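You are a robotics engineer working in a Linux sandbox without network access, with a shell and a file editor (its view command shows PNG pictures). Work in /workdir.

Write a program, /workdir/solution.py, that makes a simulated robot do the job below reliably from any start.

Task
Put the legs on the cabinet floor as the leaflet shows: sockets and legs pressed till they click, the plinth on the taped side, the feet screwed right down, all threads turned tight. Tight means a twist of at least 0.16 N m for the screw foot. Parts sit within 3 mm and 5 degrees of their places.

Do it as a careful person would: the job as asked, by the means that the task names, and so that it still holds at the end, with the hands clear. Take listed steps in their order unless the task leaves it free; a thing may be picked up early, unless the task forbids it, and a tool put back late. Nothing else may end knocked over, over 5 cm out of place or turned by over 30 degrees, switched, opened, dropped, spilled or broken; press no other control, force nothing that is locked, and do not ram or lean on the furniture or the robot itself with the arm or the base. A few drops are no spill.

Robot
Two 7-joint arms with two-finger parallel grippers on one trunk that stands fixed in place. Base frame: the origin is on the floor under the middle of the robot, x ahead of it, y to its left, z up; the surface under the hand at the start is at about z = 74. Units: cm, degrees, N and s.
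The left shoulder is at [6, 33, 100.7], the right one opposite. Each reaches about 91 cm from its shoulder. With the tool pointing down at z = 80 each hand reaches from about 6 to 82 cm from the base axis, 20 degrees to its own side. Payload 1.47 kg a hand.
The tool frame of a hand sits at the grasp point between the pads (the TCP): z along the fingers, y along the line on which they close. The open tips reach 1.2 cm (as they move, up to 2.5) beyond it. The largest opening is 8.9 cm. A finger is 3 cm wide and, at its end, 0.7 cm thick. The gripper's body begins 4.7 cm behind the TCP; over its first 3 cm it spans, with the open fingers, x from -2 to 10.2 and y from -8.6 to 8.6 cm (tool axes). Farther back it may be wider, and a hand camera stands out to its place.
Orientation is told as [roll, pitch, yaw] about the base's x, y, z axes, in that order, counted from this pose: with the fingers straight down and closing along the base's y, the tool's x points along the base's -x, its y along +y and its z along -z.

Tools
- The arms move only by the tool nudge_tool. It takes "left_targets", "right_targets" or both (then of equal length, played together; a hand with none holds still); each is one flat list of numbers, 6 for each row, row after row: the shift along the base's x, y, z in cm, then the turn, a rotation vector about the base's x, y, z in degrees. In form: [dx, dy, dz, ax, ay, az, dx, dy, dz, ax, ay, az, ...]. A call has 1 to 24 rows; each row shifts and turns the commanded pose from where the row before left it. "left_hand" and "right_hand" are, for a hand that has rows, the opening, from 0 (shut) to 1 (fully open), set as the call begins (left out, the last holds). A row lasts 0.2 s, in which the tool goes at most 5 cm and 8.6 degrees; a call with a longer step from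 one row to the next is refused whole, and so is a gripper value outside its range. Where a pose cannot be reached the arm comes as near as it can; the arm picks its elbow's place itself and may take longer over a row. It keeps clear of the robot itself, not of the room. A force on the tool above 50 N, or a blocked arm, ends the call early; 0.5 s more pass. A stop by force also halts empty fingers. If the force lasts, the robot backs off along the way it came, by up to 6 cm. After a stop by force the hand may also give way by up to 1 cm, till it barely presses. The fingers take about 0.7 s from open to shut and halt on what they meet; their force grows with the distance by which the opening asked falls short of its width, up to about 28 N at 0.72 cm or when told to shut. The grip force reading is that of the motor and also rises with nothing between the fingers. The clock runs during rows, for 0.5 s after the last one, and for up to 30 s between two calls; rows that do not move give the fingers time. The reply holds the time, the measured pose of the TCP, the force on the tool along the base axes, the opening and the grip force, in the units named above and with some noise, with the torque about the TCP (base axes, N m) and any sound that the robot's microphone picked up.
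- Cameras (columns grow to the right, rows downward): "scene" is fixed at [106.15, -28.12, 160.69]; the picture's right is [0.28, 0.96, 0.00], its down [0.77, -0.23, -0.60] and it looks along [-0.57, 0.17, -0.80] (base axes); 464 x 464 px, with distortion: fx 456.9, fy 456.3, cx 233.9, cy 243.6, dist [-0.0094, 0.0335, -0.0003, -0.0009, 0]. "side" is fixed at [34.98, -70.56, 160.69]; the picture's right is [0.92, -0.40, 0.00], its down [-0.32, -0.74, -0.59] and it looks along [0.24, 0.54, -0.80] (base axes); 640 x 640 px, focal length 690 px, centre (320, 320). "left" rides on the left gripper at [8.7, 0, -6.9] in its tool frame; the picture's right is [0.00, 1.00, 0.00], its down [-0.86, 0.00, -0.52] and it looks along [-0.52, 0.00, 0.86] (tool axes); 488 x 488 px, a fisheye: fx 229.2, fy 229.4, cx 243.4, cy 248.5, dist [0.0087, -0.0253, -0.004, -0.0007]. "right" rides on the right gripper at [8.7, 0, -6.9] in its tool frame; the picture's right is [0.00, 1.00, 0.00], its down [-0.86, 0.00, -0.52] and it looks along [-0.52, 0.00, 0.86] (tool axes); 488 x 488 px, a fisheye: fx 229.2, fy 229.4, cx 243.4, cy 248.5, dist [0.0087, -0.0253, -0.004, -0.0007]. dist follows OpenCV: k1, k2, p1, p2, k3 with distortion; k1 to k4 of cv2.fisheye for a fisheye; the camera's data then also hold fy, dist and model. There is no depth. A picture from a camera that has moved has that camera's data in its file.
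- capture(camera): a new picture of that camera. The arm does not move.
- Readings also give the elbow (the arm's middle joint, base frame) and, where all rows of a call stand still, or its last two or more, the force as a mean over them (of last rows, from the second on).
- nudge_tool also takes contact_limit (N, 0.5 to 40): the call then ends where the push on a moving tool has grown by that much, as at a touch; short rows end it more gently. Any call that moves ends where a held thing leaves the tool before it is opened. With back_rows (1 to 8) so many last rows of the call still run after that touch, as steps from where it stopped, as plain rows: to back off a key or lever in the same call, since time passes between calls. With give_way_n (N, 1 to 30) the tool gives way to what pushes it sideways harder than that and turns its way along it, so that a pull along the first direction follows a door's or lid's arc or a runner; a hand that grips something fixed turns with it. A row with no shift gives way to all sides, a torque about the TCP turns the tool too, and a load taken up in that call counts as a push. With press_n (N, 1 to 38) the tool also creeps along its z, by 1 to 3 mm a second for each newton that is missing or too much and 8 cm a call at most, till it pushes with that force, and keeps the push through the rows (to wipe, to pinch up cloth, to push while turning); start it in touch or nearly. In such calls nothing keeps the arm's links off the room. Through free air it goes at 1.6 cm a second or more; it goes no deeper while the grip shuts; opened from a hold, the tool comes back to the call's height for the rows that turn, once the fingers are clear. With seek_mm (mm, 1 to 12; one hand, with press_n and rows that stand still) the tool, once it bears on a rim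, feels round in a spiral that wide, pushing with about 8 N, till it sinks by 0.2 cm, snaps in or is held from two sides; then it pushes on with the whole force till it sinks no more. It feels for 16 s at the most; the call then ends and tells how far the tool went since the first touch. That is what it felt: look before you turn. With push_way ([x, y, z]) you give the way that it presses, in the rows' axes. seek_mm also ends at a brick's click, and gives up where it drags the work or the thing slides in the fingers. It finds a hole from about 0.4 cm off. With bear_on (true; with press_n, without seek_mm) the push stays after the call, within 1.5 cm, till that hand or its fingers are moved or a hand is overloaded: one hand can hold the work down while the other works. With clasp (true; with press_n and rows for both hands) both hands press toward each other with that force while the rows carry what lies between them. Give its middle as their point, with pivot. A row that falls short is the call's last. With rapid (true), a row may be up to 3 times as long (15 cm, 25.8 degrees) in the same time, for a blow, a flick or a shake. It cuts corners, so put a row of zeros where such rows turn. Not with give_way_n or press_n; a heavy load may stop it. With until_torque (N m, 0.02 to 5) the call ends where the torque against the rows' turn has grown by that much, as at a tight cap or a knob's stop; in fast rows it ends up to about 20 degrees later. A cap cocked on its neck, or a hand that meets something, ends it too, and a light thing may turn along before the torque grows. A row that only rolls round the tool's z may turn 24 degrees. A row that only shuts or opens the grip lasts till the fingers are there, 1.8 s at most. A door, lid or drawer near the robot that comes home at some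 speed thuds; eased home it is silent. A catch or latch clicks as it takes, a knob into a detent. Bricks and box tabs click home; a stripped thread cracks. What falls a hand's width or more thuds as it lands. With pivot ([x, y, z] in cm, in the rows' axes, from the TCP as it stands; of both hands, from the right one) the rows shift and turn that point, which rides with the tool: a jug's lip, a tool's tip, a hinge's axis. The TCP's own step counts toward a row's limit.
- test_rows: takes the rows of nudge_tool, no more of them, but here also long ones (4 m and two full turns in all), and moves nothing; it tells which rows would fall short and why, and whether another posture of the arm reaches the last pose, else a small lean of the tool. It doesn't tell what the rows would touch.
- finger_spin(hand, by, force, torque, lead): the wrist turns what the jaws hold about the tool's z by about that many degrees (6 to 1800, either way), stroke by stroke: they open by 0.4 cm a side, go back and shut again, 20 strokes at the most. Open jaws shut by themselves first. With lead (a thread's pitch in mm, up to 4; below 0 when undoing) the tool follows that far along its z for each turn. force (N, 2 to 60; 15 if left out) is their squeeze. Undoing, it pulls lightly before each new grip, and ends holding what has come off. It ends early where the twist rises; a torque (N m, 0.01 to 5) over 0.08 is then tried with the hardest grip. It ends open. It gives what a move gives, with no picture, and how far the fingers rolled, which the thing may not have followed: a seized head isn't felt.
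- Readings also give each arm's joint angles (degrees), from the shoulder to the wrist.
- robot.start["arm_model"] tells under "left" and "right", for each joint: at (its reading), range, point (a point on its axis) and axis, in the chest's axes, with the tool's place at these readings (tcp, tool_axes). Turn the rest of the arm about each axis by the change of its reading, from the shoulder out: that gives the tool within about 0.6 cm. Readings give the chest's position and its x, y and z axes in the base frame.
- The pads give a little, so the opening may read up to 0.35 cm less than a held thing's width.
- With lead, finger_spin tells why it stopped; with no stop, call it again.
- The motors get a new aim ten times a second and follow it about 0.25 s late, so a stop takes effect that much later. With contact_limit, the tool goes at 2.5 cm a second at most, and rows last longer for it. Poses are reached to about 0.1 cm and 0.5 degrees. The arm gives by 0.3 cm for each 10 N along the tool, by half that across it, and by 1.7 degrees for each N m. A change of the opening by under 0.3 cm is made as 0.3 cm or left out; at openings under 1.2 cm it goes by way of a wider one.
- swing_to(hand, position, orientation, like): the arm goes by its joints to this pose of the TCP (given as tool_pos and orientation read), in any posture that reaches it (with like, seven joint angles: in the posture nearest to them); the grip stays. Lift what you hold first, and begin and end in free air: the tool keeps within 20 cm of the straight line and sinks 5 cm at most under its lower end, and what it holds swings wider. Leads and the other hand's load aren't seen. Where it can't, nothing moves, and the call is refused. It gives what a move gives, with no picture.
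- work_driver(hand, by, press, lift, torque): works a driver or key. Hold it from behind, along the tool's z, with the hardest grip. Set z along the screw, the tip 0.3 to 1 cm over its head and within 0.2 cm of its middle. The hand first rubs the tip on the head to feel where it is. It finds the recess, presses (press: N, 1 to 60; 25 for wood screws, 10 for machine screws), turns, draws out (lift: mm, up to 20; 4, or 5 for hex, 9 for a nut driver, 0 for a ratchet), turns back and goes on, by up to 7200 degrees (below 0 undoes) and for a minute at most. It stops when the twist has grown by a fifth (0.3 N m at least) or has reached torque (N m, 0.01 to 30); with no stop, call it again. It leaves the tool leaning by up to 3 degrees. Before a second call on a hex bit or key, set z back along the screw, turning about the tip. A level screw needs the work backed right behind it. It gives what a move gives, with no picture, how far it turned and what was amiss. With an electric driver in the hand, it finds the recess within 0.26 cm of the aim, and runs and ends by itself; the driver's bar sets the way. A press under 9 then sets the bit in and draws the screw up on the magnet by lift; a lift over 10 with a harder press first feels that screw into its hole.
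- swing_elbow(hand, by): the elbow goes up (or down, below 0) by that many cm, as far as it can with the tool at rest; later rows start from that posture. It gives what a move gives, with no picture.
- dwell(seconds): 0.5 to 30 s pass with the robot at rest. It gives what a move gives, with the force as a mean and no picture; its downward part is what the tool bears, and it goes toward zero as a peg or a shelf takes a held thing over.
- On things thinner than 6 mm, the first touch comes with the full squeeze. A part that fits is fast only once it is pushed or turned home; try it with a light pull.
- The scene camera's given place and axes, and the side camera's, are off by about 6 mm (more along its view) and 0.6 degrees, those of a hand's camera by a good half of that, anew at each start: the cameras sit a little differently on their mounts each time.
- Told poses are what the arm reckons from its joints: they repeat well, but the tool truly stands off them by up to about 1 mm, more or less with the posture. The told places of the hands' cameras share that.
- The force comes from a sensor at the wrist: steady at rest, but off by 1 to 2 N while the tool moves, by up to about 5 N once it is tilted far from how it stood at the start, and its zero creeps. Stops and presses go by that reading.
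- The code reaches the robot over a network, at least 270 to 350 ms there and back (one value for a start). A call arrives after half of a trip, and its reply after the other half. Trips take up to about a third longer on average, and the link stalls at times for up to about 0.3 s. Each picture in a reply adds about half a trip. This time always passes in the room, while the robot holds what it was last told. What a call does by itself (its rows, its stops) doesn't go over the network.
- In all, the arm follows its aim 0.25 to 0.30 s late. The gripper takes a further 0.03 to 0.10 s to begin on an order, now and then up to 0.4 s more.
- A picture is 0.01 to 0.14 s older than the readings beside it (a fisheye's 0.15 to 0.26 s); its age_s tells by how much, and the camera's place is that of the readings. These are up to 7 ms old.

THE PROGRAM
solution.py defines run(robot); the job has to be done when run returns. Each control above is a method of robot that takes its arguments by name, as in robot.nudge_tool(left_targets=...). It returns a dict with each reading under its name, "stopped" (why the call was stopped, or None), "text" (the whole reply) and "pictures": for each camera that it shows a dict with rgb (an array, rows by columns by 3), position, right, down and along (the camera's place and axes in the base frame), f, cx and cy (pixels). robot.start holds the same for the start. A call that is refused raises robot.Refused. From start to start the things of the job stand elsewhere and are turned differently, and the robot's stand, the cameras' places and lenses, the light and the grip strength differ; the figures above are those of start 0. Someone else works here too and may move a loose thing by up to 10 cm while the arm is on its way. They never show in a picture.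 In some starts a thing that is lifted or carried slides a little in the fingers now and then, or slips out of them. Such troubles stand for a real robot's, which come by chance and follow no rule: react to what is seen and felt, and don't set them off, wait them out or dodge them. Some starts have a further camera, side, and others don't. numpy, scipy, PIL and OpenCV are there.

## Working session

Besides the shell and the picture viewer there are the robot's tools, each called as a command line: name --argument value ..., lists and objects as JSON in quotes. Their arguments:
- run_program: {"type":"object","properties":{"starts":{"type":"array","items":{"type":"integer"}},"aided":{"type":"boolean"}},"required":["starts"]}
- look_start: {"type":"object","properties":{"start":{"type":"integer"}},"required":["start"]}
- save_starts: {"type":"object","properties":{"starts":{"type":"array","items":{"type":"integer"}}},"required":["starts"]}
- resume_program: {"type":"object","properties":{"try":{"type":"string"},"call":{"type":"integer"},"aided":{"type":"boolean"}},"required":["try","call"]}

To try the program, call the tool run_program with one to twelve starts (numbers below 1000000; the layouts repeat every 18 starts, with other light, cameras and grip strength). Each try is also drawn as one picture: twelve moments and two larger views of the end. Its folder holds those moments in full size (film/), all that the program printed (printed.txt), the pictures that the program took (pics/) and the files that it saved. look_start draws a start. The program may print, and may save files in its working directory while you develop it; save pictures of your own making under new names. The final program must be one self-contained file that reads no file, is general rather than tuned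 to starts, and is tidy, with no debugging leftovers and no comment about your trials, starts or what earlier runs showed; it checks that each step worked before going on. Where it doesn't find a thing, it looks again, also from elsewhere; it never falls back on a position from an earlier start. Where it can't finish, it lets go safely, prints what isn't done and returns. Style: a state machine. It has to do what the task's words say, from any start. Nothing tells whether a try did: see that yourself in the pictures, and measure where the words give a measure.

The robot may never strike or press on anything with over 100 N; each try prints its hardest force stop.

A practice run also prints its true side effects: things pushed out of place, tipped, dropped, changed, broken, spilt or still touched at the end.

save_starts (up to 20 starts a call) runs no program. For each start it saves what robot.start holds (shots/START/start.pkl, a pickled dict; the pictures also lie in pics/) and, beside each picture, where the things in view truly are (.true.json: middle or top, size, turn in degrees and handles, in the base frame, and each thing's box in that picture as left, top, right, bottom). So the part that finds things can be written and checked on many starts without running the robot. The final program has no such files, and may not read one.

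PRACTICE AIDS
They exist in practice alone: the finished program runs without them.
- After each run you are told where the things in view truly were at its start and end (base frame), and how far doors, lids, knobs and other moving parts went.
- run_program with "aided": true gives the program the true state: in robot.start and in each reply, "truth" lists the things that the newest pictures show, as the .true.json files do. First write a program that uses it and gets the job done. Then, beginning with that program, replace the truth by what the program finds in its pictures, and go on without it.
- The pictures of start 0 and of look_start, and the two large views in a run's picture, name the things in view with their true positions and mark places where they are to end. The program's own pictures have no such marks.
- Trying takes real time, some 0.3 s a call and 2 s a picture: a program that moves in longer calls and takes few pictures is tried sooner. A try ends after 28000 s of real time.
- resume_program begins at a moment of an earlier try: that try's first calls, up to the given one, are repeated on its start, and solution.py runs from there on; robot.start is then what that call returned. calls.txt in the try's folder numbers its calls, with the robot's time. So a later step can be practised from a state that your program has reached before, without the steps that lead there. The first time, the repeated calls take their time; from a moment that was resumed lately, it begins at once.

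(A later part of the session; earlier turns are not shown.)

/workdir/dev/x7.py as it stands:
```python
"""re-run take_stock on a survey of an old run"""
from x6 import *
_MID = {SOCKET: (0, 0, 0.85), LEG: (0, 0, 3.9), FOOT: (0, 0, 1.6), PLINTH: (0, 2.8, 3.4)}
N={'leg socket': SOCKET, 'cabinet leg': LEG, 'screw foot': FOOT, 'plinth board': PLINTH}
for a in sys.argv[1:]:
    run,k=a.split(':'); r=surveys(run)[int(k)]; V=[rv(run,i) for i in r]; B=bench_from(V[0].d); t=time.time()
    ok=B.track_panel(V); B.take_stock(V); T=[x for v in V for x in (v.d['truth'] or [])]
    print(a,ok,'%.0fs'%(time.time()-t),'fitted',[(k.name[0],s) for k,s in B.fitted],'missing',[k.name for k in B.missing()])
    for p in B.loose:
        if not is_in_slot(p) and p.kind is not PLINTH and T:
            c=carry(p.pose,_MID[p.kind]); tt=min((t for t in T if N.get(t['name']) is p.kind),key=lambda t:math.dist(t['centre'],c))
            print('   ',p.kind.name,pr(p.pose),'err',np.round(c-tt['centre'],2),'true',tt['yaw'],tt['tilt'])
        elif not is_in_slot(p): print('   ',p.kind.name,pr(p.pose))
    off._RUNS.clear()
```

run_program --starts '[0,1,2,3,5,7,8,9,12,14,15,17]' --aided true

```text
start 0: the program ran to its end; ended at 1456 s after 687 calls; force stops 0; side effects: none; picture: runs/013_start0/film.png
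truly, at the start (base frame, cm): cabinet floor panel middle [55.1, -15.5, 74.9], turned 86.0 degrees; plinth board middle [56.5, -46.1, 79.8], turned 0.0 degrees; leg socket middle [45.4, 19.3, 77.2], turned -90.0 degrees; cabinet leg middle [45.4, 8.5, 79.3], turned -90.0 degrees; screw foot middle [45.4, -36.3, 76.3], turned -90.0 degrees; leg socket middle [52.8, 19.3, 77.2], turned -90.0 degrees; cabinet leg middle [52.8, 8.5, 79.3], turned -90.0 degrees; screw foot middle [52.8, -36.3, 76.3], turned -90.0 degrees; leg socket middle [60.2, 19.3, 77.2], turned -90.0 degrees; cabinet leg middle [60.2, 8.5, 79.3], turned -90.0 degrees; screw foot middle [60.2, -36.3, 76.3], turned -90.0 degrees; leg socket middle [67.6, 19.3, 77.2], turned -90.0 degrees; cabinet leg middle [75.1, 14.7, 75.4], turned -6.0 degrees; screw foot middle [67.6, -36.3, 76.3], turned -90.0 degrees; leg board middle [56.5, 14.5, 75.2], turned -90.0 degrees; foot board middle [56.5, -42.5, 76.1], turned -90.0 degrees
truly, at the end (base frame, cm): cabinet floor panel middle [53.4, -16.5, 74.9], turned 85.0 degrees; plinth board middle [62.6, -17.4, 79.2], turned 85.0 degrees; leg socket middle [44.1, -25.2, 76.7], turned -95.0 degrees; cabinet leg middle [60.1, -26.6, 80.1], turned -125.0 degrees; screw foot middle [45.8, -6.3, 83.9], turned -55.0 degrees; leg socket middle [60.1, -26.6, 76.6], turned -95.0 degrees; cabinet leg middle [61.7, -7.7, 80.1], turned -105.0 degrees; screw foot middle [44.1, -25.2, 83.9], turned -76.0 degrees; leg socket middle [45.8, -6.3, 76.6], turned -95.0 degrees; cabinet leg middle [45.8, -6.3, 80.1], turned -115.0 degrees; screw foot middle [60.1, -26.6, 83.9], turned -125.0 degrees; leg socket middle [61.7, -7.7, 76.7], turned -95.0 degrees; cabinet leg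 middle [44.1, -25.2, 80.1], turned -14.0 degrees; screw foot middle [61.7, -7.7, 83.9], turned -34.0 degrees; foot board middle [56.5, -42.5, 76.1], turned -90.0 degrees; leg board middle [56.5, 14.5, 75.2], turned -90.0 degrees
The job is done.

start 1: the program ran to its end; ended at 1536 s after 702 calls; force stops 0; side effects: none; picture: runs/013_start1/film.png
truly, at the start (base frame, cm): cabinet floor panel middle [64.4, -1.8, 74.9], turned -93.0 degrees; plinth board middle [68.9, -35.4, 79.8], turned -1.0 degrees; leg socket middle [56.9, 32.4, 77.2], turned -95.0 degrees; cabinet leg middle [56.0, 21.6, 79.3], turned -95.0 degrees; screw foot middle [58.0, -25.4, 76.3], turned -91.0 degrees; leg socket middle [64.3, 31.8, 77.2], turned -95.0 degrees; cabinet leg middle [63.4, 21.0, 79.3], turned -95.0 degrees; screw foot middle [65.4, -25.6, 76.3], turned -91.0 degrees; leg socket middle [71.6, 31.1, 77.2], turned -95.0 degrees; cabinet leg middle [70.7, 20.4, 79.3], turned -95.0 degrees; screw foot middle [72.8, -25.7, 76.3], turned -91.0 degrees; leg socket middle [79.0, 30.5, 77.2], turned -95.0 degrees; cabinet leg middle [85.0, 22.0, 75.4], turned 5.0 degrees; screw foot middle [80.2, -25.9, 76.3], turned -91.0 degrees; foot board middle [68.9, -31.9, 76.1], turned -91.0 degrees
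truly, at the end (base frame, cm): cabinet floor panel middle [64.2, -2.5, 74.9], turned -94.0 degrees; plinth board middle [54.9, -2.0, 79.2], turned -94.0 degrees; leg socket middle [57.3, 7.4, 76.7], turned -94.0 degrees; cabinet leg middle [56.1, -11.6, 80.1], turned -128.0 degrees; screw foot middle [72.0, -12.6, 83.9], turned -85.0 degrees; leg socket middle [56.1, -11.6, 76.7], turned -94.0 degrees; cabinet leg middle [57.3, 7.4, 80.1], turned -108.0 degrees; screw foot middle [56.1, -11.6, 83.9], turned -75.0 degrees; leg socket middle [73.3, 6.4, 76.6], turned -94.0 degrees; cabinet leg middle [73.3, 6.4, 80.1], turned -108.0 degrees; screw foot middle [57.3, 7.4, 83.9], turned -65.0 degrees; leg socket middle [72.0, -12.6, 76.7], turned -94.0 degrees; cabinet leg middle [72.0, -12.6, 80.1], turned 134.0 degrees; screw foot middle [73.3, 6.4, 83.9], turned -69.0 degrees; foot board middle [68.9, -31.9, 76.1], turned -91.0 degrees; leg board middle [67.5, 26.7, 75.2], turned -95.0 degrees
The job is done.

start 2: the program ran to its end; ended at 2100 s after 1058 calls; force stops 0; side effects: none; picture: runs/013_start2/film.png
truly, at the start (base frame, cm): cabinet floor panel middle [62.5, -19.0, 74.9], turned -90.0 degrees; plinth board middle [62.6, -51.5, 79.8], turned 11.0 degrees; leg socket middle [50.4, 14.3, 77.2], turned -90.0 degrees; cabinet leg middle [50.4, 3.5, 79.3], turned -90.0 degrees; screw foot middle [49.9, -43.9, 76.3], turned -79.0 degrees; leg socket middle [57.8, 14.3, 77.2], turned -90.0 degrees; cabinet leg middle [57.8, 3.5, 79.3], turned -90.0 degrees; screw foot middle [57.2, -42.6, 76.3], turned -79.0 degrees; leg socket middle [65.2, 14.3, 77.2], turned -90.0 degrees; cabinet leg middle [65.2, 3.5, 79.3],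 turned -90.0 degrees; screw foot middle [64.4, -41.2, 76.3], turned -79.0 degrees; leg socket middle [72.6, 14.3, 77.2], turned -90.0 degrees; cabinet leg middle [80.7, -1.2, 75.4], turned -15.0 degrees; screw foot middle [71.7, -39.9, 76.3], turned -79.0 degrees; leg board middle [61.5, 9.5, 75.2], turned -90.0 degrees; foot board middle [61.9, -48.0, 76.1], turned -79.0 degrees
truly, at the end (base frame, cm): cabinet floor panel middle [62.4, -18.9, 74.9], turned -94.0 degrees; plinth board middle [53.3, -18.3, 79.2], turned -94.0 degrees; leg socket middle [54.2, -27.8, 76.7], turned -94.0 degrees; cabinet leg middle [71.5, -10.0, 80.1], turned -110.0 degrees; screw foot middle [71.5, -10.0, 83.9], turned -45.0 degrees; leg socket middle [71.5, -10.0, 76.7], turned -94.0 degrees; cabinet leg middle [70.2, -28.9, 80.1], turned -123.0 degrees; screw foot middle [70.2, -28.9, 83.9], turned -64.0 degrees; leg socket middle [70.2, -28.9, 76.7], turned -94.0 degrees; cabinet leg middle [55.6, -8.9, 80.1], turned -104.0 degrees; screw foot middle [55.6, -8.9, 83.9], turned -44.0 degrees; leg socket middle [55.6, -8.9, 76.6], turned -94.0 degrees; cabinet leg middle [54.2, -27.8, 80.1], turned -114.0 degrees; screw foot middle [54.2, -27.8, 83.9], turned -53.0 degrees; foot board middle [61.9, -48.0, 76.1], turned -79.0 degrees; leg board middle [61.5, 9.5, 75.2], turned -90.0 degrees
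393 Setback: the right arm stopped: stopped in row 7 (right hand): the held thing left the tool; the commanded pose is now the measured one
762 Setback: no foot can be taken
947 Setback: a leg is not on its site
A look is left out: the left arm stopped: stopped in row 13 (left hand): the arm was blocked (forearm on something outside); the commanded pose is now the measured one
A look is left out: the left arm stopped: stopped in row 2 (left hand): the arm was blocked (forearm on something outside); the commanded pose is now the measured one
The hands could not be cleared: the left arm stopped: stopped in row 20 (left hand): the arm was blocked (forearm on something outside); the commanded pose is now the measured one
The job is done.

start 3: the program ran to its end; ended at 1657 s after 768 calls; force stops 0; side effects: none; picture: runs/013_start3/film.png
truly, at the start (base frame, cm): cabinet floor panel middle [62.0, -13.0, 74.9], turned -88.0 degrees; plinth board middle [63.8, -45.8, 79.8], turned 6.0 degrees; leg socket middle [50.4, 19.3, 77.2], turned -90.0 degrees; cabinet leg middle [50.4, 8.5, 79.3], turned -90.0 degrees; screw foot middle [51.7, -37.3, 76.3], turned -84.0 degrees; leg socket middle [57.8, 19.3, 77.2], turned -90.0 degrees; cabinet leg middle [57.8, 8.5, 79.3], turned -90.0 degrees; screw foot middle [59.0, -36.5, 76.3], turned -84.0 degrees; leg socket middle [65.2, 19.3, 77.2], turned -90.0 degrees; cabinet leg middle [65.2, 8.5, 79.3], turned -90.0 degrees; screw foot middle [66.4, -35.7, 76.3], turned -84.0 degrees; leg socket middle [72.6, 19.3, 77.2], turned -90.0 degrees; cabinet leg middle [79.7, 12.1, 75.4], turned 12.0 degrees; screw foot middle [73.8, -34.9, 76.3], turned -84.0 degrees; leg board middle [61.5,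 14.5, 75.2], turned -90.0 degrees; foot board middle [63.4, -42.3, 76.1], turned -84.0 degrees
truly, at the end (base frame, cm): cabinet floor panel middle [62.0, -13.1, 74.9], turned -92.0 degrees; plinth board middle [52.9, -12.9, 79.2], turned -92.0 degrees; leg socket middle [54.2, -22.3, 76.7], turned -92.0 degrees; cabinet leg middle [54.2, -22.3, 80.1], turned -121.0 degrees; screw foot middle [54.2, -22.3, 83.9], turned -68.0 degrees; leg socket middle [70.2, -22.8, 76.7], turned -92.0 degrees; cabinet leg middle [70.2, -22.8, 80.1], turned -121.0 degrees; screw foot middle [70.2, -22.7, 83.9], turned -75.0 degrees; leg socket middle [54.9, -3.4, 76.7], turned -92.0 degrees; cabinet leg middle [54.9, -3.4, 80.1], turned -112.0 degrees; screw foot middle [54.9, -3.3, 83.9], turned -56.0 degrees; leg socket middle [70.9, -3.9, 76.7], turned -92.0 degrees; cabinet leg middle [70.9, -3.9, 80.1], turned -122.0 degrees; screw foot middle [70.9, -3.9, 83.9], turned -56.0 degrees; foot board middle [63.4, -42.2, 76.1], turned -84.0 degrees
360 Setback: the plinth missed its place
387 Setback: the plinth missed its place
The job is done.

start 5: the program ran to its end; ended at 1590 s after 786 calls; force stops 2, the hardest at 50 N; side effects: none; picture: runs/013_start5/film.png
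truly, at the start (base frame, cm): cabinet floor panel middle [59.7, -13.5, 74.9], turned 6.0 degrees; plinth board middle [62.4, -46.0, 79.8], turned 4.0 degrees; leg socket middle [51.5, 18.9, 77.2], turned -90.0 degrees; cabinet leg middle [51.4, 8.1, 79.3], turned -90.0 degrees; screw foot middle [50.7, -37.0, 76.3], turned -86.0 degrees; leg socket middle [58.9, 18.9, 77.2], turned -90.0 degrees; cabinet leg middle [58.8, 8.1, 79.3], turned -90.0 degrees; screw foot middle [58.1, -36.5, 76.3], turned -86.0 degrees; leg socket middle [66.3, 18.9, 77.2], turned -90.0 degrees; cabinet leg middle [66.2, 8.1, 79.3], turned -90.0 degrees; screw foot middle [65.5, -36.0, 76.3], turned -86.0 degrees; leg socket middle [73.7, 18.9, 77.2], turned -90.0 degrees; cabinet leg middle [82.3, 14.7, 75.4], turned -18.0 degrees; screw foot middle [72.9, -35.6, 76.3], turned -86.0 degrees; leg board middle [62.6, 14.1, 75.2], turned -90.0 degrees; foot board middle [62.2, -42.5, 76.1], turned -86.0 degrees
truly, at the end (base frame, cm): cabinet floor panel middle [60.2, -14.2, 74.9], turned 4.0 degrees; plinth board middle [60.8, -23.3, 79.2], turned 4.0 degrees; leg socket middle [70.2, -21.0, 76.6], turned 4.0 degrees; cabinet leg middle [51.3, -22.4, 80.1], turned -115.0 degrees; screw foot middle [70.2, -21.0, 83.9], turned -45.0 degrees; leg socket middle [50.1, -6.5, 76.7], turned -176.0 degrees; cabinet leg middle [70.2, -21.0, 80.1], turned -116.0 degrees; screw foot middle [50.1, -6.4, 83.9], turned -22.0 degrees; leg socket middle [69.1, -5.1, 76.6], turned -176.0 degrees; cabinet leg middle [50.1, -6.5, 80.1], turned -116.0 degrees; screw foot middle [51.3, -22.4, 83.9], turned -42.0 degrees; leg socket middle [51.3, -22.4, 76.7], turned -176.0 degrees; cabinet leg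 middle [69.1, -5.1, 80.1], turned -140.0 degrees; screw foot middle [69.1, -5.1, 83.9], turned -92.0 degrees; foot board middle [62.2, -42.5, 76.1], turned -86.0 degrees
108 Setback: the socket is not in the fingers
The job is done.

start 7: the program ran to its end; ended at 804 s after 435 calls; force stops 1, the hardest at 52 N; side effects: none; picture: runs/013_start7/film.png
truly, at the start (base frame, cm): cabinet floor panel middle [58.6, -11.9, 74.9], turned -89.0 degrees; plinth board middle [56.5, -45.0, 79.8], turned -5.0 degrees; leg socket middle [45.4, 19.3, 77.2], turned -90.0 degrees; cabinet leg middle [45.4, 8.5, 79.3], turned -90.0 degrees; screw foot middle [46.3, -34.2, 76.3], turned -95.0 degrees; leg socket middle [52.8, 19.3, 77.2], turned -90.0 degrees; cabinet leg middle [52.8, 8.5, 79.3], turned -90.0 degrees; screw foot middle [53.7, -34.9, 76.3], turned -95.0 degrees; leg socket middle [60.2, 19.3, 77.2], turned -90.0 degrees; cabinet leg middle [60.2, 8.5, 79.3], turned -90.0 degrees; screw foot middle [61.1, -35.6, 76.3], turned -95.0 degrees; leg socket middle [67.6, 19.3, 77.2], turned -90.0 degrees; cabinet leg middle [76.2, 8.8, 75.4], turned 81.0 degrees; screw foot middle [68.5, -36.3, 76.3], turned -95.0 degrees; leg board middle [56.5, 14.5, 75.2], turned -90.0 degrees; foot board middle [56.8, -41.4, 76.1], turned -95.0 degrees
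truly, at the end (base frame, cm): cabinet floor panel middle [57.5, -12.6, 74.9], turned -93.0 degrees; plinth board middle [56.5, -45.0, 79.8], turned -5.0 degrees; leg socket middle [49.5, -21.6, 76.6], turned -93.0 degrees; cabinet leg middle [49.5, -21.6, 80.1], turned -122.0 degrees; screw foot middle [46.3, -34.2, 76.3], turned -95.0 degrees; leg socket middle [65.5, -22.4, 76.6], turned -93.0 degrees; cabinet leg middle [65.5, -22.4, 80.1], turned -122.0 degrees; screw foot middle [53.7, -34.9, 76.3], turned -95.0 degrees; leg socket middle [50.4, -2.8, 76.7], turned -93.0 degrees; cabinet leg middle [50.5, -2.8, 80.1], turned -113.0 degrees; screw foot middle [61.1, -35.6, 76.3], turned -95.0 degrees; leg socket middle [66.4, -3.5, 76.7], turned -93.0 degrees; cabinet leg middle [76.2, 8.8, 75.4], turned 81.0 degrees; screw foot middle [68.5, -36.3, 76.3], turned -95.0 degrees; foot board middle [56.8, -41.4, 76.1], turned -95.0 degrees; leg board middle [56.5, 14.5, 75.2], turned -90.0 degrees
283 Setback: no leg can be taken
357 Setback: no leg can be taken
431 Setback: no leg can be taken
Not fitted home: 1 x leg, 1 x plinth, 4 x foot

start 8: the program ran to its end; ended at 1932 s after 962 calls; force stops 1, the hardest at 50 N; side effects: none; picture: runs/013_start8/film.png
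truly, at the start (base frame, cm): cabinet floor panel middle [49.3, -19.4, 74.9], turned -85.0 degrees; plinth board middle [52.0, -51.8, 79.8], turned 4.0 degrees; leg socket middle [41.5, 15.4, 77.2], turned -88.0 degrees; cabinet leg middle [41.9, 4.6, 79.3], turned -88.0 degrees; screw foot middle [40.3, -42.7, 76.3], turned -86.0 degrees; leg socket middle [48.9, 15.6, 77.2], turned -88.0 degrees; cabinet leg middle [49.3, 4.8, 79.3], turned -88.0 degrees; screw foot middle [47.7, -42.2, 76.3], turned -86.0 degrees; leg socket middle [56.3, 15.9, 77.2], turned -88.0 degrees; cabinet leg middle [56.7, 5.1, 79.3], turned -88.0 degrees; screw foot middle [55.1, -41.8, 76.3], turned -86.0 degrees; leg socket middle [63.7, 16.2, 77.2], turned -88.0 degrees; cabinet leg middle [73.3, 14.9, 75.4], turned 17.0 degrees; screw foot middle [62.5, -41.3, 76.3], turned -86.0 degrees; leg board middle [52.8, 11.0, 75.2], turned -88.0 degrees; foot board middle [51.8, -48.2, 76.1], turned -86.0 degrees
truly, at the end (base frame, cm): cabinet floor panel middle [48.3, -18.4, 74.9], turned -86.0 degrees; plinth board middle [39.2, -19.0, 79.2], turned -86.0 degrees; leg socket middle [57.4, -27.3, 76.6], turned -86.0 degrees; cabinet leg middle [56.2, -8.4, 80.1], turned -85.0 degrees; screw foot middle [41.5, -28.3, 83.9], turned -57.0 degrees; leg socket middle [41.5, -28.3, 76.6], turned -86.0 degrees; cabinet leg middle [57.4, -27.3, 80.1], turned -123.0 degrees; screw foot middle [40.2, -9.4, 83.9], turned -43.0 degrees; leg socket middle [40.2, -9.5, 76.7], turned -86.0 degrees; cabinet leg middle [41.5, -28.3, 80.1], turned -124.0 degrees; screw foot middle [57.4, -27.3, 83.9], turned -73.0 degrees; leg socket middle [56.2, -8.4, 76.7], turned -86.0 degrees; cabinet leg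 middle [40.2, -9.4, 80.1], turned -170.0 degrees; screw foot middle [56.2, -8.4, 83.9], turned -55.0 degrees; foot board middle [51.8, -48.2, 76.1], turned -86.0 degrees
218 Setback: the right arm stopped: stopped in row 4 (right hand): the held thing left the tool; the commanded pose is now the measured one
308 Setback: the left arm stopped: stopped in row 1 (left hand): the held thing left the tool; the commanded pose is now the measured one
413 Setback: the leg is not where it was
The job is done.

start 9: the program ran to its end; ended at 1583 s after 721 calls; force stops 0; side effects: none; picture: runs/013_start9/film.png
truly, at the start (base frame, cm): cabinet floor panel middle [64.9, -9.3, 74.9], turned -174.0 degrees; plinth board middle [64.5, -41.2, 79.8], turned 2.0 degrees; leg socket middle [56.7, 25.0, 77.2], turned -93.0 degrees; cabinet leg middle [56.2, 14.2, 79.3], turned -93.0 degrees; screw foot middle [53.0, -31.9, 76.3], turned -88.0 degrees; leg socket middle [64.1, 24.6, 77.2], turned -93.0 degrees; cabinet leg middle [63.6, 13.8, 79.3], turned -93.0 degrees; screw foot middle [60.4, -31.6, 76.3], turned -88.0 degrees; leg socket middle [71.5, 24.2, 77.2], turned -93.0 degrees; cabinet leg middle [71.0, 13.4, 79.3], turned -93.0 degrees; screw foot middle [67.8, -31.3, 76.3], turned -88.0 degrees; leg socket middle [78.9, 23.8, 77.2], turned -93.0 degrees; cabinet leg middle [86.0, 17.5, 75.4], turned 2.0 degrees; screw foot middle [80.9, -30.0, 75.6], turned -158.0 degrees; leg board middle [67.6, 19.6, 75.2], turned -93.0 degrees; foot board middle [64.3, -37.7, 76.1], turned -88.0 degrees
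truly, at the end (base frame, cm): cabinet floor panel middle [63.1, -10.9, 74.9], turned -170.0 degrees; plinth board middle [61.5, -1.9, 79.2], turned -170.0 degrees; leg socket middle [74.0, -17.7, 76.6], turned -170.0 degrees; cabinet leg middle [74.0, -17.7, 80.1], turned -123.0 degrees; screw foot middle [74.0, -17.7, 83.9], turned -77.0 degrees; leg socket middle [71.2, -1.9, 76.6], turned 10.0 degrees; cabinet leg middle [52.5, -5.1, 80.1], turned -114.0 degrees; screw foot middle [52.5, -5.1, 83.9], turned -54.0 degrees; leg socket middle [52.5, -5.2, 76.7], turned -170.0 degrees; cabinet leg middle [71.2, -1.9, 80.1], turned -103.0 degrees; screw foot middle [55.3, -20.9, 83.9], turned -78.0 degrees; leg socket middle [55.3, -20.9, 76.6], turned -170.0 degrees; cabinet leg middle [55.3, -20.9, 80.1], turned -66.0 degrees; screw foot middle [71.2, -1.9, 83.9], turned -138.0 degrees; foot board middle [64.3, -37.7, 76.1], turned -88.0 degrees
The job is done.

start 12: the program ran to its end; ended at 759 s after 431 calls; force stops 0; side effects: none; picture: runs/013_start12/film.png
truly, at the start (base frame, cm): cabinet floor panel middle [59.6, -13.3, 74.9], turned -92.0 degrees; plinth board middle [55.5, -45.9, 79.8], turned -3.0 degrees; leg socket middle [45.4, 19.3, 77.2], turned -90.0 degrees; cabinet leg middle [45.4, 8.5, 79.3], turned -90.0 degrees; screw foot middle [44.9, -35.6, 76.3], turned -93.0 degrees; leg socket middle [52.8, 19.3, 77.2], turned -90.0 degrees; cabinet leg middle [52.8, 8.5, 79.3], turned -90.0 degrees; screw foot middle [52.3, -36.0, 76.3], turned -93.0 degrees; leg socket middle [60.2, 19.3, 77.2], turned -90.0 degrees; cabinet leg middle [60.2, 8.5, 79.3], turned -90.0 degrees; screw foot middle [59.7,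 -36.3, 76.3], turned -93.0 degrees; leg socket middle [67.6, 19.3, 77.2], turned -90.0 degrees; cabinet leg middle [75.4, 12.7, 75.4], turned 126.0 degrees; screw foot middle [67.1, -36.7, 76.3], turned -93.0 degrees; leg board middle [56.5, 14.5, 75.2], turned -90.0 degrees; foot board middle [55.7, -42.3, 76.1], turned -93.0 degrees
truly, at the end (base frame, cm): cabinet floor panel middle [57.9, -14.6, 74.9], turned -96.0 degrees; plinth board middle [55.5, -45.9, 79.8], turned -3.0 degrees; leg socket middle [49.4, -23.2, 76.6], turned -96.0 degrees; cabinet leg middle [65.3, -24.9, 80.1], turned -126.0 degrees; screw foot middle [44.9, -35.6, 76.3], turned -93.0 degrees; leg socket middle [65.3, -24.9, 76.6], turned -96.0 degrees; cabinet leg middle [49.4, -23.2, 80.1], turned -116.0 degrees; screw foot middle [52.3, -36.0, 76.3], turned -93.0 degrees; leg socket middle [51.4, -4.4, 76.7], turned -96.0 degrees; cabinet leg middle [51.5, -4.5, 80.2], turned -106.0 degrees; screw foot middle [59.7, -36.3, 76.3], turned -93.0 degrees; leg socket middle [67.3, -6.1, 76.8], turned -96.0 degrees; cabinet leg middle [75.4, 12.7, 75.4], turned 126.0 degrees; screw foot middle [67.1, -36.7, 76.3], turned -93.0 degrees; foot board middle [55.7, -42.3, 76.1], turned -93.0 degrees; leg board middle [56.5, 14.5, 75.2], turned -90.0 degrees
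279 Setback: no leg can be taken
353 Setback: no leg can be taken
427 Setback: no leg can be taken
Not fitted home: 1 x leg, 1 x plinth, 4 x foot

start 14: the simulator could not run this start; take another

start 15: the program ran to its end; ended at 797 s after 443 calls; force stops 0; side effects: none; picture: runs/013_start15/film.png
truly, at the start (base frame, cm): cabinet floor panel middle [49.2, -18.3, 74.9], turned -101.0 degrees; plinth board middle [51.5, -51.1, 79.8], turned 0.0 degrees; leg socket middle [42.4, 16.0, 77.2], turned -90.0 degrees; cabinet leg middle [42.5, 5.2, 79.3], turned -90.0 degrees; screw foot middle [40.4, -41.3, 76.3], turned -90.0 degrees; leg socket middle [49.8, 16.1, 77.2], turned -90.0 degrees; cabinet leg middle [49.9, 5.3, 79.3], turned -90.0 degrees; screw foot middle [47.8, -41.3, 76.3], turned -90.0 degrees; leg socket middle [57.2, 16.1, 77.2], turned -90.0 degrees; cabinet leg middle [57.3, 5.3, 79.3], turned -90.0 degrees; screw foot middle [55.2, -41.3, 76.3], turned -90.0 degrees; leg socket middle [64.6, 16.2, 77.2], turned -90.0 degrees; cabinet leg middle [71.8, 15.6, 75.4], turned 30.0 degrees; screw foot middle [62.6, -41.3, 76.3], turned -90.0 degrees; leg board middle [53.6, 11.3, 75.2], turned -90.0 degrees; foot board middle [51.5, -47.5, 76.1], turned -90.0 degrees
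truly, at the end (base frame, cm): cabinet floor panel middle [48.1, -19.5, 74.9], turned -104.0 degrees; plinth board middle [51.5, -51.1, 79.8], turned 0.0 degrees; leg socket middle [38.5, -26.8, 76.6], turned -104.0 degrees; cabinet leg middle [43.1, -8.5, 80.1], turned -95.0 degrees; screw foot middle [40.4, -41.3, 76.3], turned -90.0 degrees; leg socket middle [58.7, -12.4, 76.6], turned -104.0 degrees; cabinet leg middle [54.0, -30.8, 80.1], turned -123.0 degrees; screw foot middle [47.8, -41.3, 76.3], turned -90.0 degrees; leg socket middle [54.0, -30.8, 76.6], turned -104.0 degrees; cabinet leg middle [58.7, -12.4, 80.1], turned -104.0 degrees; screw foot middle [55.2, -41.3, 76.3], turned -90.0 degrees; leg socket middle [43.1, -8.5, 76.7], turned -104.0 degrees; cabinet leg middle [71.8, 15.6, 75.4], turned 30.0 degrees; screw foot middle [62.6, -41.3, 76.3], turned -90.0 degrees; foot board middle [51.5, -47.5, 76.1], turned -90.0 degrees
102 Setback: the left arm could not bring the socket
112 Setback: the left arm could not bring the socket
291 Setback: no leg can be taken
365 Setback: no leg can be taken
439 Setback: no leg can be taken
Not fitted home: 1 x leg, 1 x plinth, 4 x foot

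start 17: the program ran to its end; ended at 834 s after 492 calls; force stops 0; side effects: none; picture: runs/013_start17/film.png
truly, at the start (base frame, cm): cabinet floor panel middle [56.6, -13.5, 74.9], turned -8.0 degrees; plinth board middle [56.5, -46.1, 79.8], turned 0.0 degrees; leg socket middle [45.4, 19.3, 77.2], turned -90.0 degrees; cabinet leg middle [45.4, 8.5, 79.3], turned -90.0 degrees; screw foot middle [39.4, -36.4, 75.6], turned 23.0 degrees; leg socket middle [52.8, 19.3, 77.2], turned -90.0 degrees; cabinet leg middle [52.8, 8.5, 79.3], turned -90.0 degrees; screw foot middle [52.8, -36.3, 76.3], turned -90.0 degrees; leg socket middle [60.2, 19.3, 77.2], turned -90.0 degrees; cabinet leg middle [60.2, 8.5, 79.3], turned -90.0 degrees; screw foot middle [60.2, -36.3, 76.3], turned -90.0 degrees; leg socket middle [67.6, 19.3, 77.2], turned -90.0 degrees; cabinet leg middle [74.0, 10.3, 75.4], turned 1.0 degrees; screw foot middle [67.6, -36.3, 76.3], turned -90.0 degrees; leg board middle [56.5, 14.5, 75.2], turned -90.0 degrees; foot board middle [56.5, -42.5, 76.1], turned -90.0 degrees
truly, at the end (base frame, cm): cabinet floor panel middle [56.2, -14.7, 74.9], turned -6.0 degrees; plinth board middle [55.4, -23.9, 79.2], turned -6.0 degrees; leg socket middle [64.9, -23.2, 76.7], turned 174.0 degrees; cabinet leg middle [66.6, -7.3, 80.1], turned -106.0 degrees; screw foot middle [46.0, -21.2, 85.1], turned 15.0 degrees; leg socket middle [66.6, -7.3, 76.6], turned -6.0 degrees; cabinet leg middle [64.9, -23.2, 80.1], turned -116.0 degrees; screw foot middle [52.8, -36.3, 76.3], turned -90.0 degrees; leg socket middle [47.7, -5.2, 76.6], turned 174.0 degrees; cabinet leg middle [47.7, -5.2, 80.1], turned -116.0 degrees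; screw foot middle [60.2, -36.3, 76.3], turned -90.0 degrees; leg socket middle [46.0, -21.2, 76.7], turned 174.0 degrees; cabinet leg middle [46.0, -21.2, 80.1], turned -16.0 degrees; screw foot middle [67.6, -36.3, 76.3], turned -90.0 degrees; foot board middle [56.5, -42.5, 76.1], turned -90.0 degrees; leg board middle [56.5, 14.5, 75.2], turned -90.0 degrees
361 Setback: the right arm cannot get there
470 Setback: the right arm stopped: out of reach
472 Setback: the right arm stopped: out of reach
474 Setback: the right arm stopped: out of reach
476 Setback: the right arm stopped: out of reach
478 Setback: the right arm stopped: out of reach
480 Setback: the right arm stopped: out of reach
482 Setback: the right arm stopped: out of reach
484 Setback: the right arm stopped: out of reach
486 Setback: the right arm stopped: out of reach
488 Setback: the right arm stopped: out of reach
490 Setback: the right arm stopped: out of reach
CAPPED
The hands could not be cleared: the right arm stopped: out of reach
Not fitted home: 4 x foot
```

```bash
cd /workdir; cat dev/src/60_planning.py; cat dev/plan.py; cat dev/rep.py
```

```text
# --------------------------------------------------------------------------
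# Grasps and ways
# --------------------------------------------------------------------------

HOVER = 5.0
STROKE_STEP = 10 * DEG


@dataclass(eq=False)
class Grasp:
    """The tool's pose in a part's frame, the width that is held and the opening before and after."""
    tool: np.ndarray
    width: float
    opening: float
    cost: float = 0.0

    @cached_property
    def fingers(self):
        return np.concatenate([finger_points(self.opening), finger_points(self.width)])


def side_grasp(width, play, lean, lowest, corner=None, yaw=0, cost=0.0):
    """A grasp across a part's axis, leaning about the closing line.

    The pads' lowest corner is at the height lowest and that far from the axis.
    With a lean above zero the camera is on the high side.
    """
    lean *= DEG
    axes, side = turn(Y * lean) @ DOWNWARD, math.copysign(1, lean)
    if corner is None:
        corner = max(0.7, 1.5 * math.cos(lean) - 1.3 * abs(math.sin(lean)))
    tips = np.array((side * corner, 0, lowest)) + 1.5 * side * axes[:, 0]
    tool = flat_pose(0, 0, 0, yaw * DEG) @ pose_of(tips - tip_length(width) * axes[:, 2], axes)
    return Grasp(tool, width, width + play, cost + (lean / (35 * DEG)) ** 2)


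def pad_grasp(width, opening, axes, point, depth, offset, cost):
    """A grasp with this point of the part between the pads, that deep behind their tips and that far off their middle."""
    return Grasp(pose_of(point + axes @ (offset, 0, depth - tip_length(width)), axes), width, opening, cost)


def end_grasp(depth, offset, side):
    """A grasp on a leg's two end faces."""
    axes = np.array([side * Y, side * Z, X]).T
    return pad_grasp(LEG_HEIGHT, WIDEST, axes, Z * LEG_HEIGHT / 2, depth, offset, 3 - depth + abs(offset))


LEANS = (0, 10, 15, 20, 25, 30, 35, 40, -10, -20, -30, -40)
GRASPS = {
    SOCKET: [side_grasp(3.92, 1.9, lean, 0.65, yaw=yaw) for lean in LEANS for yaw in (0, 90)],
    LEG: [side_grasp(2.84, 2.2, lean, 4.6) for lean in LEANS]
    + [side_grasp(2.84, 2.2, lean, 4.2, 3 * math.cos(lean * DEG) - 1.15, cost=0.5) for lean in (-36, -42, -50, 45, 60)]
    + [side_grasp(2.84, 2.2, 90, 2.4, -1.1, cost=-4)]
    + [end_grasp(0.9, 0, side) for side in (1, -1)]
    + [end_grasp(0.45, offset, side) for offset in (0, 0.5, -0.5, 0.9, -0.9) for side in (1, -1)],
    FOOT: [side_grasp(4.76, 1.6, lean, lowest, cost=0.3 * lowest) for lean in LEANS + (50, -50) for lowest in (1.2, 1.95)]
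    + [pad_grasp(4.76, 6.4, turn(Y * lean * DEG) @ DOWNWARD, Z * 2.55, 0.9, 0, 3) for lean in (65, -65, 80, -80)],
    PLINTH: [side_grasp(1.52, 2.6, lean, 3.7, yaw=yaw) for lean in (0, 10, -10, 20, -20) for yaw in (0, 180)],
}
SYMMETRIES = {kind: np.array([flat_pose(0, 0, 0, index * 2 * math.pi / count) for index in range(count)])
              for kind, count in ((SOCKET, 2), (LEG, 36), (FOOT, 36), (PLINTH, 1))}


def obstacles_of(things):
    """The things' shapes, grown by how far the gripper is to keep off them, and the table."""
    margins = {PANEL: 0.0, BOARD: np.array((0.3, 0.3, 0)), LEAFLET: 1.0}
    return [TABLE] + [shape.grown(margins.get(thing.kind, 0.25)) for thing in things for shape in thing.shapes]


def crowding(tools, grasp, obstacles):
    """A cost for each tool pose that brings the gripper near the obstacles; infinite if it would touch."""
    fingers = clearance(obstacles, carry_all(tools, grasp.fingers), 0.6)
    body = clearance(obstacles, carry_all(tools, body_points(grasp.opening)), 2.0)
    return np.where((fingers > 0.12) & (body > 0.6), 1.5 * (0.6 - fingers) + (2.0 - body), np.inf)


class Spot:
    """A place of a part, with the ways in which the arms could hold it there."""

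    def __init__(self, part, obstacles, failures, site=None, grasps=None, turns=None):
        self.part, self.obstacles, self.failures, self.site = part, obstacles, failures, site
        self.grasps = grasps or GRASPS[part.kind]
        turns = SYMMETRIES[part.kind] if turns is None else turns
        self.tools = part.pose @ turns[None] @ np.array([grasp.tool for grasp in self.grasps])[:, None]
        self.strains, self.holds = {}, {}

    def strain(self, arm):
        """The arm's strain for each grasp and turn, raised near the poses that have failed."""
        if arm not in self.strains:
            strain = arm.strain(self.tools)
            for failed in (tool for who, tool in self.failures if who is arm):
                likeness = (self.tools[..., :3, :3] * failed[:3, :3]).sum(axis=(-1, -2))
                is_near = np.linalg.norm(self.tools[..., :3, 3] - failed[:3, 3], axis=-1) < 3
                strain = strain + 6 * is_near * ramp(likeness, 2.85, 3.0)
            self.strains[arm] = strain
        return self.strains[arm]

    def hold(self, arm, index):
        """The cost and the tool pose of the best turn of this grasp."""
        if (arm, index) not in self.holds:
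            costs, tools = self.strain(arm)[index].copy(), self.tools[index]
            able, grasp = np.isfinite(costs), self.grasps[index]
            if able.any():
                above = tools[able] + np.outer(np.eye(4)[2], np.eye(4)[3]) * HOVER
                costs[able] += np.maximum(crowding(tools[able], grasp, self.obstacles),
                                          crowding(above, grasp, self.obstacles))
            self.holds[arm, index] = costs.min(), tools[np.argmin(costs)]
        return self.holds[arm, index]


@dataclass(eq=False)
class Move:
    """One arm takes a part at one spot and leaves it at another."""
    cost: float
    arm: Arm = None
    grasp: Grasp = None
    start: Spot = None
    end: Spot = None
    pick: np.ndarray = None
    place: np.ndarray = None

    @property
    def part(self):
        return self.start.part


def cheapest_move(arms, start, end, limit=np.inf):
    grasps, best = start.grasps, Move(limit)
    bounds = [(start.strain(arm)[index].min() + end.strain(arm)[index].min() + grasp.cost, arm, index)
              for arm in arms for index, grasp in enumerate(grasps)]
    for bound, arm, index in sorted(bounds, key=lambda entry: entry[0]):
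        if bound >= best.cost:
            break
        cost, pick = start.hold(arm, index)
        if cost < best.cost:
            more, place = end.hold(arm, index)
            if cost + more + grasps[index].cost < best.cost:
                best = Move(cost + more + grasps[index].cost, arm, grasps[index], start, end, pick, place)
    return best if best.arm else Move(np.inf)


def cheapest_chain(arms, start, end, stops, extra=6.0):
    """The cost of getting a part from start to end, by way of a stop if that is better, and the first move."""
    first = cheapest_move(arms, start, end)
    total = first.cost
    for stop in stops if total > extra + 3 else ():
        second = cheapest_move(arms, stop, end, total - extra)
        if second.arm:
            move = cheapest_move(arms, start, stop, total - extra - second.cost)
            if move.arm:
                total, first = move.cost + second.cost + extra, move
    return total, first


@dataclass(eq=False)
class Turning:
    """One arm turns a foot clockwise, in strokes that begin with the tool at this pose in the foot's frame."""
    arm: Arm
    grasp: Grasp
    foot: Thing
    start: np.ndarray
    stroke: float
    angle: float = 0.0
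    total: float = 0.0
    is_snug: bool = False

    def arc(self, end, step, sink=0.0):
        """Tool poses from the present angle round the foot to another, sinking on the way."""
        parts = np.linspace(0, 1, max(1, math.ceil(abs(end - self.angle) / step)) + 1)[1:]
        return [self.foot.pose @ flat_pose(0, 0, -sink * part ** 0.5, -self.angle - (end - self.angle) * part) @ self.start
                for part in parts]


def best_turning(arms, foot, obstacles, failures):
    """The way to turn a foot with the longest easy stroke."""
    spot, found = Spot(foot, obstacles, failures), []
    for arm, (index, grasp) in itertools.product(arms, enumerate(GRASPS[FOOT])):
        tools, strain = spot.tools[index], spot.strain(arm)[index]
        if carry(grasp.tool, grasp.fingers)[:, 2].min() > 1.5 or grasp.cost > 2.9 or np.isfinite(strain).sum() < 6:
            continue
        order = np.argsort(-arm.roll(tools))
        tools, costs = tools[order], (strain + crowding(tools, grasp, obstacles))[order]
        for first, last in itertools.combinations(range(len(tools)), 2):
            found.append((12 * math.log(last - first) - costs[first:last + 1].max() - grasp.cost,
                          (arm, grasp, foot, inverse(foot.pose) @ tools[first], (last - first) * STROKE_STEP)))
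    best = best_of(found, -np.inf)
    if not best:
        raise Trouble("neither hand can turn a foot")
    return Turning(*best)


def best_touch(arms, part, obstacles, failures):
    """The arm, the opening and the tool pose with which the fingertips bear on the middle of a part's top."""
    width, top = {SOCKET: 2.6, LEG: 1.3}.get(part.kind, 0), max(shape.high[2] for shape in part.kind.shapes)
    grasps = [side_grasp(width, 0, lean, top, 0 if lean else 1.5) for lean in LEANS]
    spot = Spot(part, obstacles, failures, grasps=grasps, turns=SYMMETRIES[LEG])
    found = [(-spot.hold(arm, index)[0] - grasp.cost, (arm, width, spot.hold(arm, index)[1]))
             for arm in arms for index, grasp in enumerate(grasps)]
    best = best_of(found, -np.inf)
    if not best:
        raise Trouble(f"neither hand can press the {part.kind.name}")
    return best


def route(arm, start, goal, obstacles, width, load=None, is_present=True):
    """Tool poses from start to goal: up, across as low as is free, and down.

    The load is the points of what the hand holds, in the tool's frame.
    """
    points = np.concatenate([finger_points(width), body_points(width)] + ([] if load is None else [load]))
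    lowest = max(start[2, 3], goal[2, 3])
    for height in np.arange(lowest, max(lowest, 112) + 0.1, 1.5):
        for bulge in (0, 5, 10):
            up, over = (shifted(pose, Z * (height - pose[2, 3])) for pose in (start, goal))
            across = [up] + arm.sweep(up, over, is_present)
            bends = np.sin(np.linspace(0, math.pi, len(across))) * min(bulge, len(across) / 2)
            across = [arm.within_reach(shifted(pose, -X * bend)) for pose, bend in zip(across, bends)]
            ends = [min(1.2, clearance(obstacles, carry(pose, points)) - 0.05) for pose in (start, goal)]
            needs = np.full(len(across), 1.2)
            needs[[0, -1]] = ends
            if (clearance(obstacles, carry_all(np.array(across), points), 1.3) >= needs).all():
                return paced([start] + across + [goal])
    raise Trouble(f"no free way for the {arm.side} arm")


def paced(poses):
    """The poses after the first, with more between them where a step is too long for a row."""
    rows = []
    for start, end in zip(poses, poses[1:]):
        shift, spin = end[:3, 3] - start[:3, 3], turn_between(start, end)
        count = math.ceil(max(np.linalg.norm(shift) / 3.6, np.linalg.norm(spin) / (8.3 * DEG)) - 1e-4)
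        rows += [pose_of(start[:3, 3] + shift * part, turn(spin * part) @ start[:3, :3])
                 for part in np.arange(1, count + 1) / max(count, 1)]
    return rows or poses[-1:]
"""offline: plan whole jobs from the first stock of runs. usage: plan.py [layouts]"""
from off import *
import os,time,copy
class FakeArm(Arm):
    def __init__(s,side): s.side=side; s.outward=1 if side=='left' else -1; s.shoulder=np.array([6,33*s.outward,100.7])
def stocks():
    f='/workdir/dev/v/stocks.pkl'; S=pickle.load(open(f,'rb')) if os.path.exists(f) else {}
    for r in sorted(glob.glob('/workdir/runs/0[1-9]*_start*/views.pkl')):
        lay=int(r.split('start')[1].split('/')[0])%18
        if lay not in S:
            L=pickle.load(open(r,'rb')); d=[d for d in L if d['tag']=='pick']
            if d: S[lay]=d[0]['things']
    for s,(m,th) in pickle.load(open('/workdir/dev/v/found.pkl','rb')).items():
        if s%18 not in S and len(th)>=15: S[s%18]=th
    pickle.dump(S,open(f,'wb')); return S
def bench_of(things):
    B=Bench(); T=[Thing(KINDS[n],p.copy()) for n,p in things]
    B.panel=T[0]; B.leaflet=([t for t in T if t.kind is LEAFLET] or [None])[0]
    B.boards=([t for t in T if t.kind is BOARD]+[None,None])[:2]; B.loose=[t for t in T if t.kind in ORDER]; return B
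def lean(t): return round(np.linalg.norm(yaw_and_tilt(t)[1])/DEG)
ARMS=[FakeArm('left'),FakeArm('right')]
def simulate(B):
    out=[]
    for kind in ORDER:
        for _ in range(8):
            if not B.open_sites(kind): break
            m=B.next_move(ARMS,kind,[])
            if not m: out.append(kind.name[0]+':NONE'); break
            if m.cost>2.9 or m.end.site is None: out.append('%s%s%s c%.0f l%d>%d r%d>%d'%(kind.name[0],'-' if m.end.site is None else m.end.site,m.arm.side[0].upper(),m.cost,lean(m.pick),lean(m.place),m.arm.roll(m.pick)/DEG,m.arm.roll(m.place)/DEG))
            if m.end.site is None: m.start.part.pose=m.end.part.pose
            else:
                B.note_fitted(m.start.part,m.end.site,True)
                if kind is FOOT:
                    try:
                        t=best_turning(ARMS,m.start.part,obstacles_of(B.apart_from(m.start.part)),[])
                        if t.stroke<2.5 or t.stroke>4.9: out.append('stroke%d l%d'%(t.stroke/DEG+.5,lean(t.start)))
                    except Trouble: out.append('stroke NONE')
    return out
if __name__=='__main__':
    S=stocks()
    for lay in [int(a) for a in sys.argv[1:]] or sorted(S):
        t=time.time(); print(lay,'; '.join(simulate(bench_of(S[lay]))),'(%.0fs)'%(time.time()-t),flush=True)
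"""usage: rep.py RUN [grep-states] : compact report of a run's trace"""
import sys,re,glob
def lines(run): return open(f'/workdir/runs/{run}/trace.txt').read().split('\n')
def short(l,q=False):
    if not q: l=re.sub(r' q \[.*?\]','',l)
    l=l.replace(',','').replace('the force on the tool changed by as much as was asked','TOUCH').replace('it sank and bears again or is held from two sides','SANK').replace('the torque grew by the amount asked','TORQUE')
    l=re.sub(r'; the commanded pose.*?(?= the (left|right) tool went| heard|$)','',l); l=re.sub(r'stopped in row (\d+) \(\w+ hand\):',r'r\1',l); l=re.sub(r'the \w+ tool went since the first touch:','went',l)
    return re.sub(r'^ +',' ',l)
if __name__=='__main__':
    L=lines(sys.argv[1]); a,b=int(sys.argv[2]),int(sys.argv[3]); n=0
    for l in L:
        m=re.match(r'     (\d+) ',l) or re.match(r'== \w+ call (\d+)',l)
        if m: n=int(m.group(1))
        if a<=n<=b and l: print(short(l,len(sys.argv)>4)[:260])
```

```bash
cd /workdir; cat dev/src/20_models.py
```

```text
# --------------------------------------------------------------------------
# What the things and the gripper look like
# --------------------------------------------------------------------------

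TABLE_TOP = 74.0
PANEL_TOP = TABLE_TOP + 1.8
BOARD_TOP = TABLE_TOP + 2.4


@dataclass(eq=False)
class Edge:
    """Points of a border.  The look is a colour channel and 1 if that is higher outside, else -1."""
    points: np.ndarray
    along: np.ndarray
    outward: np.ndarray
    look: tuple

    def facing(self, eye):
        """The part of an edge drawn on a face whose face is turned toward the eye."""
        return self.only((np.cross(self.outward, self.along) * unit(eye - self.points)).sum(axis=1) > 0.45)

    def only(self, keep):
        return Edge(self.points[keep], self.along[keep], self.outward[keep], self.look)


DARK, DIM, GREY = ("glow", 1), ("light", 1), ("warmth", 1)
PALE, HOLE, ORANGE = ("pale", -1), ("pale", 1), ("orange", -1)


def circle_edge(middle, radius, look, count=16):
    return Edge(ring(count) * radius + middle, np.cross(Z, ring(count)), ring(count), look)


def groove_edges(radius, height, look, count=20):
    rim = ring(count)
    return [Edge(rim * radius + Z * (height + 0.08 * side), np.cross(Z, rim) * -side, np.tile(Z * side, (count, 1)), look)
            for side in (1, -1)]


def rectangle_edge(middle, length, width, look, step=1.5):
    rows = []
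    for out, half, span in ((X, length / 2, width), (Y, width / 2, length), (-X, length / 2, width), (-Y, width / 2, length)):
        along, count = np.cross(Z, out), max(2, round(span / step))
        rows += [(middle + out * half + along * span * ((index + 0.5) / count - 0.5), along, out)
                 for index in range(count)]
    return Edge(*map(np.array, zip(*rows)), look)


@dataclass(eq=False)
class Kind:
    """A sort of thing: its solids, the look of their outlines and the edges on its upper faces."""
    name: str
    shapes: list
    looks: list
    edges: list


@dataclass(eq=False)
class Thing:
    kind: Kind
    pose: np.ndarray

    @property
    def shapes(self):
        return [shape.at(self.pose) for shape in self.kind.shapes]

    @property
    def middle(self):
        return carry(self.pose, self.kind.shapes[0].centre)


def shapes_of(things):
    return [shape for thing in things for shape in thing.shapes]


# The panel's frame lies on its top, with the tape toward -y.  The first two sites are the taped ones.
SITES = [(-9.5, -7.5), (9.5, -7.5), (-9.5, 8.5), (9.5, 8.5)]
PEG_SPACING = 1.6
TAPE_MIDDLE, TAPE_SIZE = (0.0, -11.2), (12.3, 3.3)
HOLES = [(x + side * PEG_SPACING, y) for x, y in SITES for side in (1, -1)]
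PANEL = Kind(
    "panel", [Shape((-14, -13.5, -1.8), (14, 13.5, 0))], [],
    [rectangle_edge((0, 0, 0), 28, 27, PALE)] + [circle_edge((x, y, 0), 0.52, HOLE, 10) for x, y in HOLES])

# The round parts stand on their origin, with z up as they are fitted.
SOCKET_HEIGHT, LEG_HEIGHT, FOOT_HEIGHT = 2.8, 7.8, 3.2
LEG_RADIUS, GROOVE_HEIGHT = 1.45, 2.75
THREAD_PITCH, THREAD_LENGTH = 0.2, 1.2
PEG_LENGTH, RIB_CREST = 1.1, ((2.1, 0, 1.0), (2.5, 0, 0.5))
SOCKET = Kind(
    "socket",
    [cylinder(1.96, 0, SOCKET_HEIGHT - 0.18), cylinder(2.88, 0, 0.35), cylinder(1.82, 0, SOCKET_HEIGHT),
     cylinder(0.48, -PEG_LENGTH, 0, PEG_SPACING), cylinder(0.48, -PEG_LENGTH, 0, -PEG_SPACING)],
    [DARK] * 5, [circle_edge((0, 0, SOCKET_HEIGHT - 0.15), 1.47, DIM)])
LEG = Kind(
    "leg", [cylinder(1.43, 0.22, LEG_HEIGHT - 0.22), cylinder(1.25, 0, LEG_HEIGHT)],
    [GREY] * 2, [circle_edge((0, 0, LEG_HEIGHT), 0.9, DIM)] + groove_edges(1.43, GROOVE_HEIGHT, DIM))
FOOT = Kind(
    "foot", [cylinder(2.36, 2.0, FOOT_HEIGHT - 0.18), cylinder(0.8, 0, 2.0), cylinder(2.2, 2.0, FOOT_HEIGHT)],
    [DARK] * 3, [])

# The plinth stands on its origin, with x along it and the rings toward +y.
PLINTH_HEIGHT, RING_OFFSET, RING_BOTTOM, RING_TOP = 6.8, 4.45, 4.0, 5.0
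PLINTH = Kind(
    "plinth",
    [Shape((-14, -0.8, 0), (14, 0.8, PLINTH_HEIGHT))]
    + [cylinder(1.92, RING_BOTTOM, RING_TOP, x, RING_OFFSET) for x, _ in SITES[:2]]
    + [Shape((x - 0.8, 0.8, RING_BOTTOM), (x + 0.8, RING_OFFSET - 1.7, RING_TOP)) for x, _ in SITES[:2]],
    [PALE, ORANGE, ORANGE], [])

# Where each kind of part belongs on the panel.
SEAT_HEIGHTS = {SOCKET: 0.0, LEG: 0.4, FOOT: 6.55}
SEATS = {kind: [pose_of((x, y, height)) for x, y in SITES] for kind, height in SEAT_HEIGHTS.items()}
SEATS[PLINTH] = [pose_of((0, SITES[0][1] - RING_OFFSET, 0))]

# A board's frame lies on its top, with x along the rows of slots in which the parts come.
BOARD = Kind("board", [Shape((-15, -10.5, -2.4), (15, 10.5, 0))], [], [])
SLOT_DEPTHS = {SOCKET: 0.0, LEG: 1.0, FOOT: 1.7, PLINTH: 0.0}
SLOT_ROW = (-11.1, -3.7, 3.7, 11.1)
BOARD_SLOTS = ([(SOCKET, x, 4.8) for x in SLOT_ROW] + [(LEG, x, -6.0) for x in SLOT_ROW],
               [(FOOT, x, 6.2) for x in SLOT_ROW] + [(PLINTH, 0, -6.45)])

# The leaflet's frame lies at the middle of its lower edge, with x pointing behind it.
LEAFLET_LENGTH, LEAFLET_SLOPE = 29.7, 63 * DEG
LEAFLET = Kind(
    "leaflet",
    [Shape((0, -21, -0.4), (LEAFLET_LENGTH, 21, 0), pose=pose_of(axes=turn(-Y * LEAFLET_SLOPE))),
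     Shape((0, -21, 0), (19.3, 21, 0.4))], [PALE, PALE], [])

TABLE = Shape((0, -200, 0), (200, 200, TABLE_TOP))

DOWNWARD = np.diag([-1.0, 1.0, -1.0])
WIDEST = 8.88
CAMERA = pose_of((8.7, 0, -6.9), np.array([[0, 1, 0], [-0.856, 0, -0.517], [-0.517, 0, 0.856]]).T)


def tip_length(width):
    """How far the fingertips reach beyond the TCP."""
    return float(np.interp(width, (0, 1.5, 3.0, 4.0, 5.3, 7.1, 8.9), (2.42, 2.48, 2.48, 2.4, 2.2, 1.83, 1.22)))


def finger_shapes(width):
    tip, inner = tip_length(width), width / 2
    bands = ((inner, inner + 0.75, tip - 1.6, tip), (inner, inner + 1.3, tip - 4.0, tip - 1.6),
             (inner * 0.6, inner + 2.6, tip - 5.4, tip - 3.4), (0, inner + 4.2, -7.7, tip - 5.4))
    return [Shape((-1.5, min(side * near, side * far), back), (1.5, max(side * near, side * far), front))
            for near, far, back, front in bands for side in (1, -1)]


PALM = [Shape((-2.0, -5.6, -7.7), (2.0, 5.6, -4.7)), Shape((-3.0, -6.4, -11), (3.0, 6.4, -7.7))]
WRIST = [Shape((-3.9, -6.4, -15), (3.9, 6.4, -11)), cylinder(5.2, -30, -15),
         Shape((-8.5, -2.5, -19), (-3.5, 2.5, -12)), Shape((3.9, -1, -15), (9, 1, -10)),
         Shape((-1.9, -1.9, -3.6), (1.9, 1.9, 0), pose=CAMERA)]


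@lru_cache(maxsize=None)
def finger_points(width):
    return skin(finger_shapes(width)[:4], 0.8)


@lru_cache(maxsize=None)
def body_points(width):
    return np.concatenate([skin(finger_shapes(width)[4:] + PALM, 1.9), skin(WRIST, 2.8)])
```

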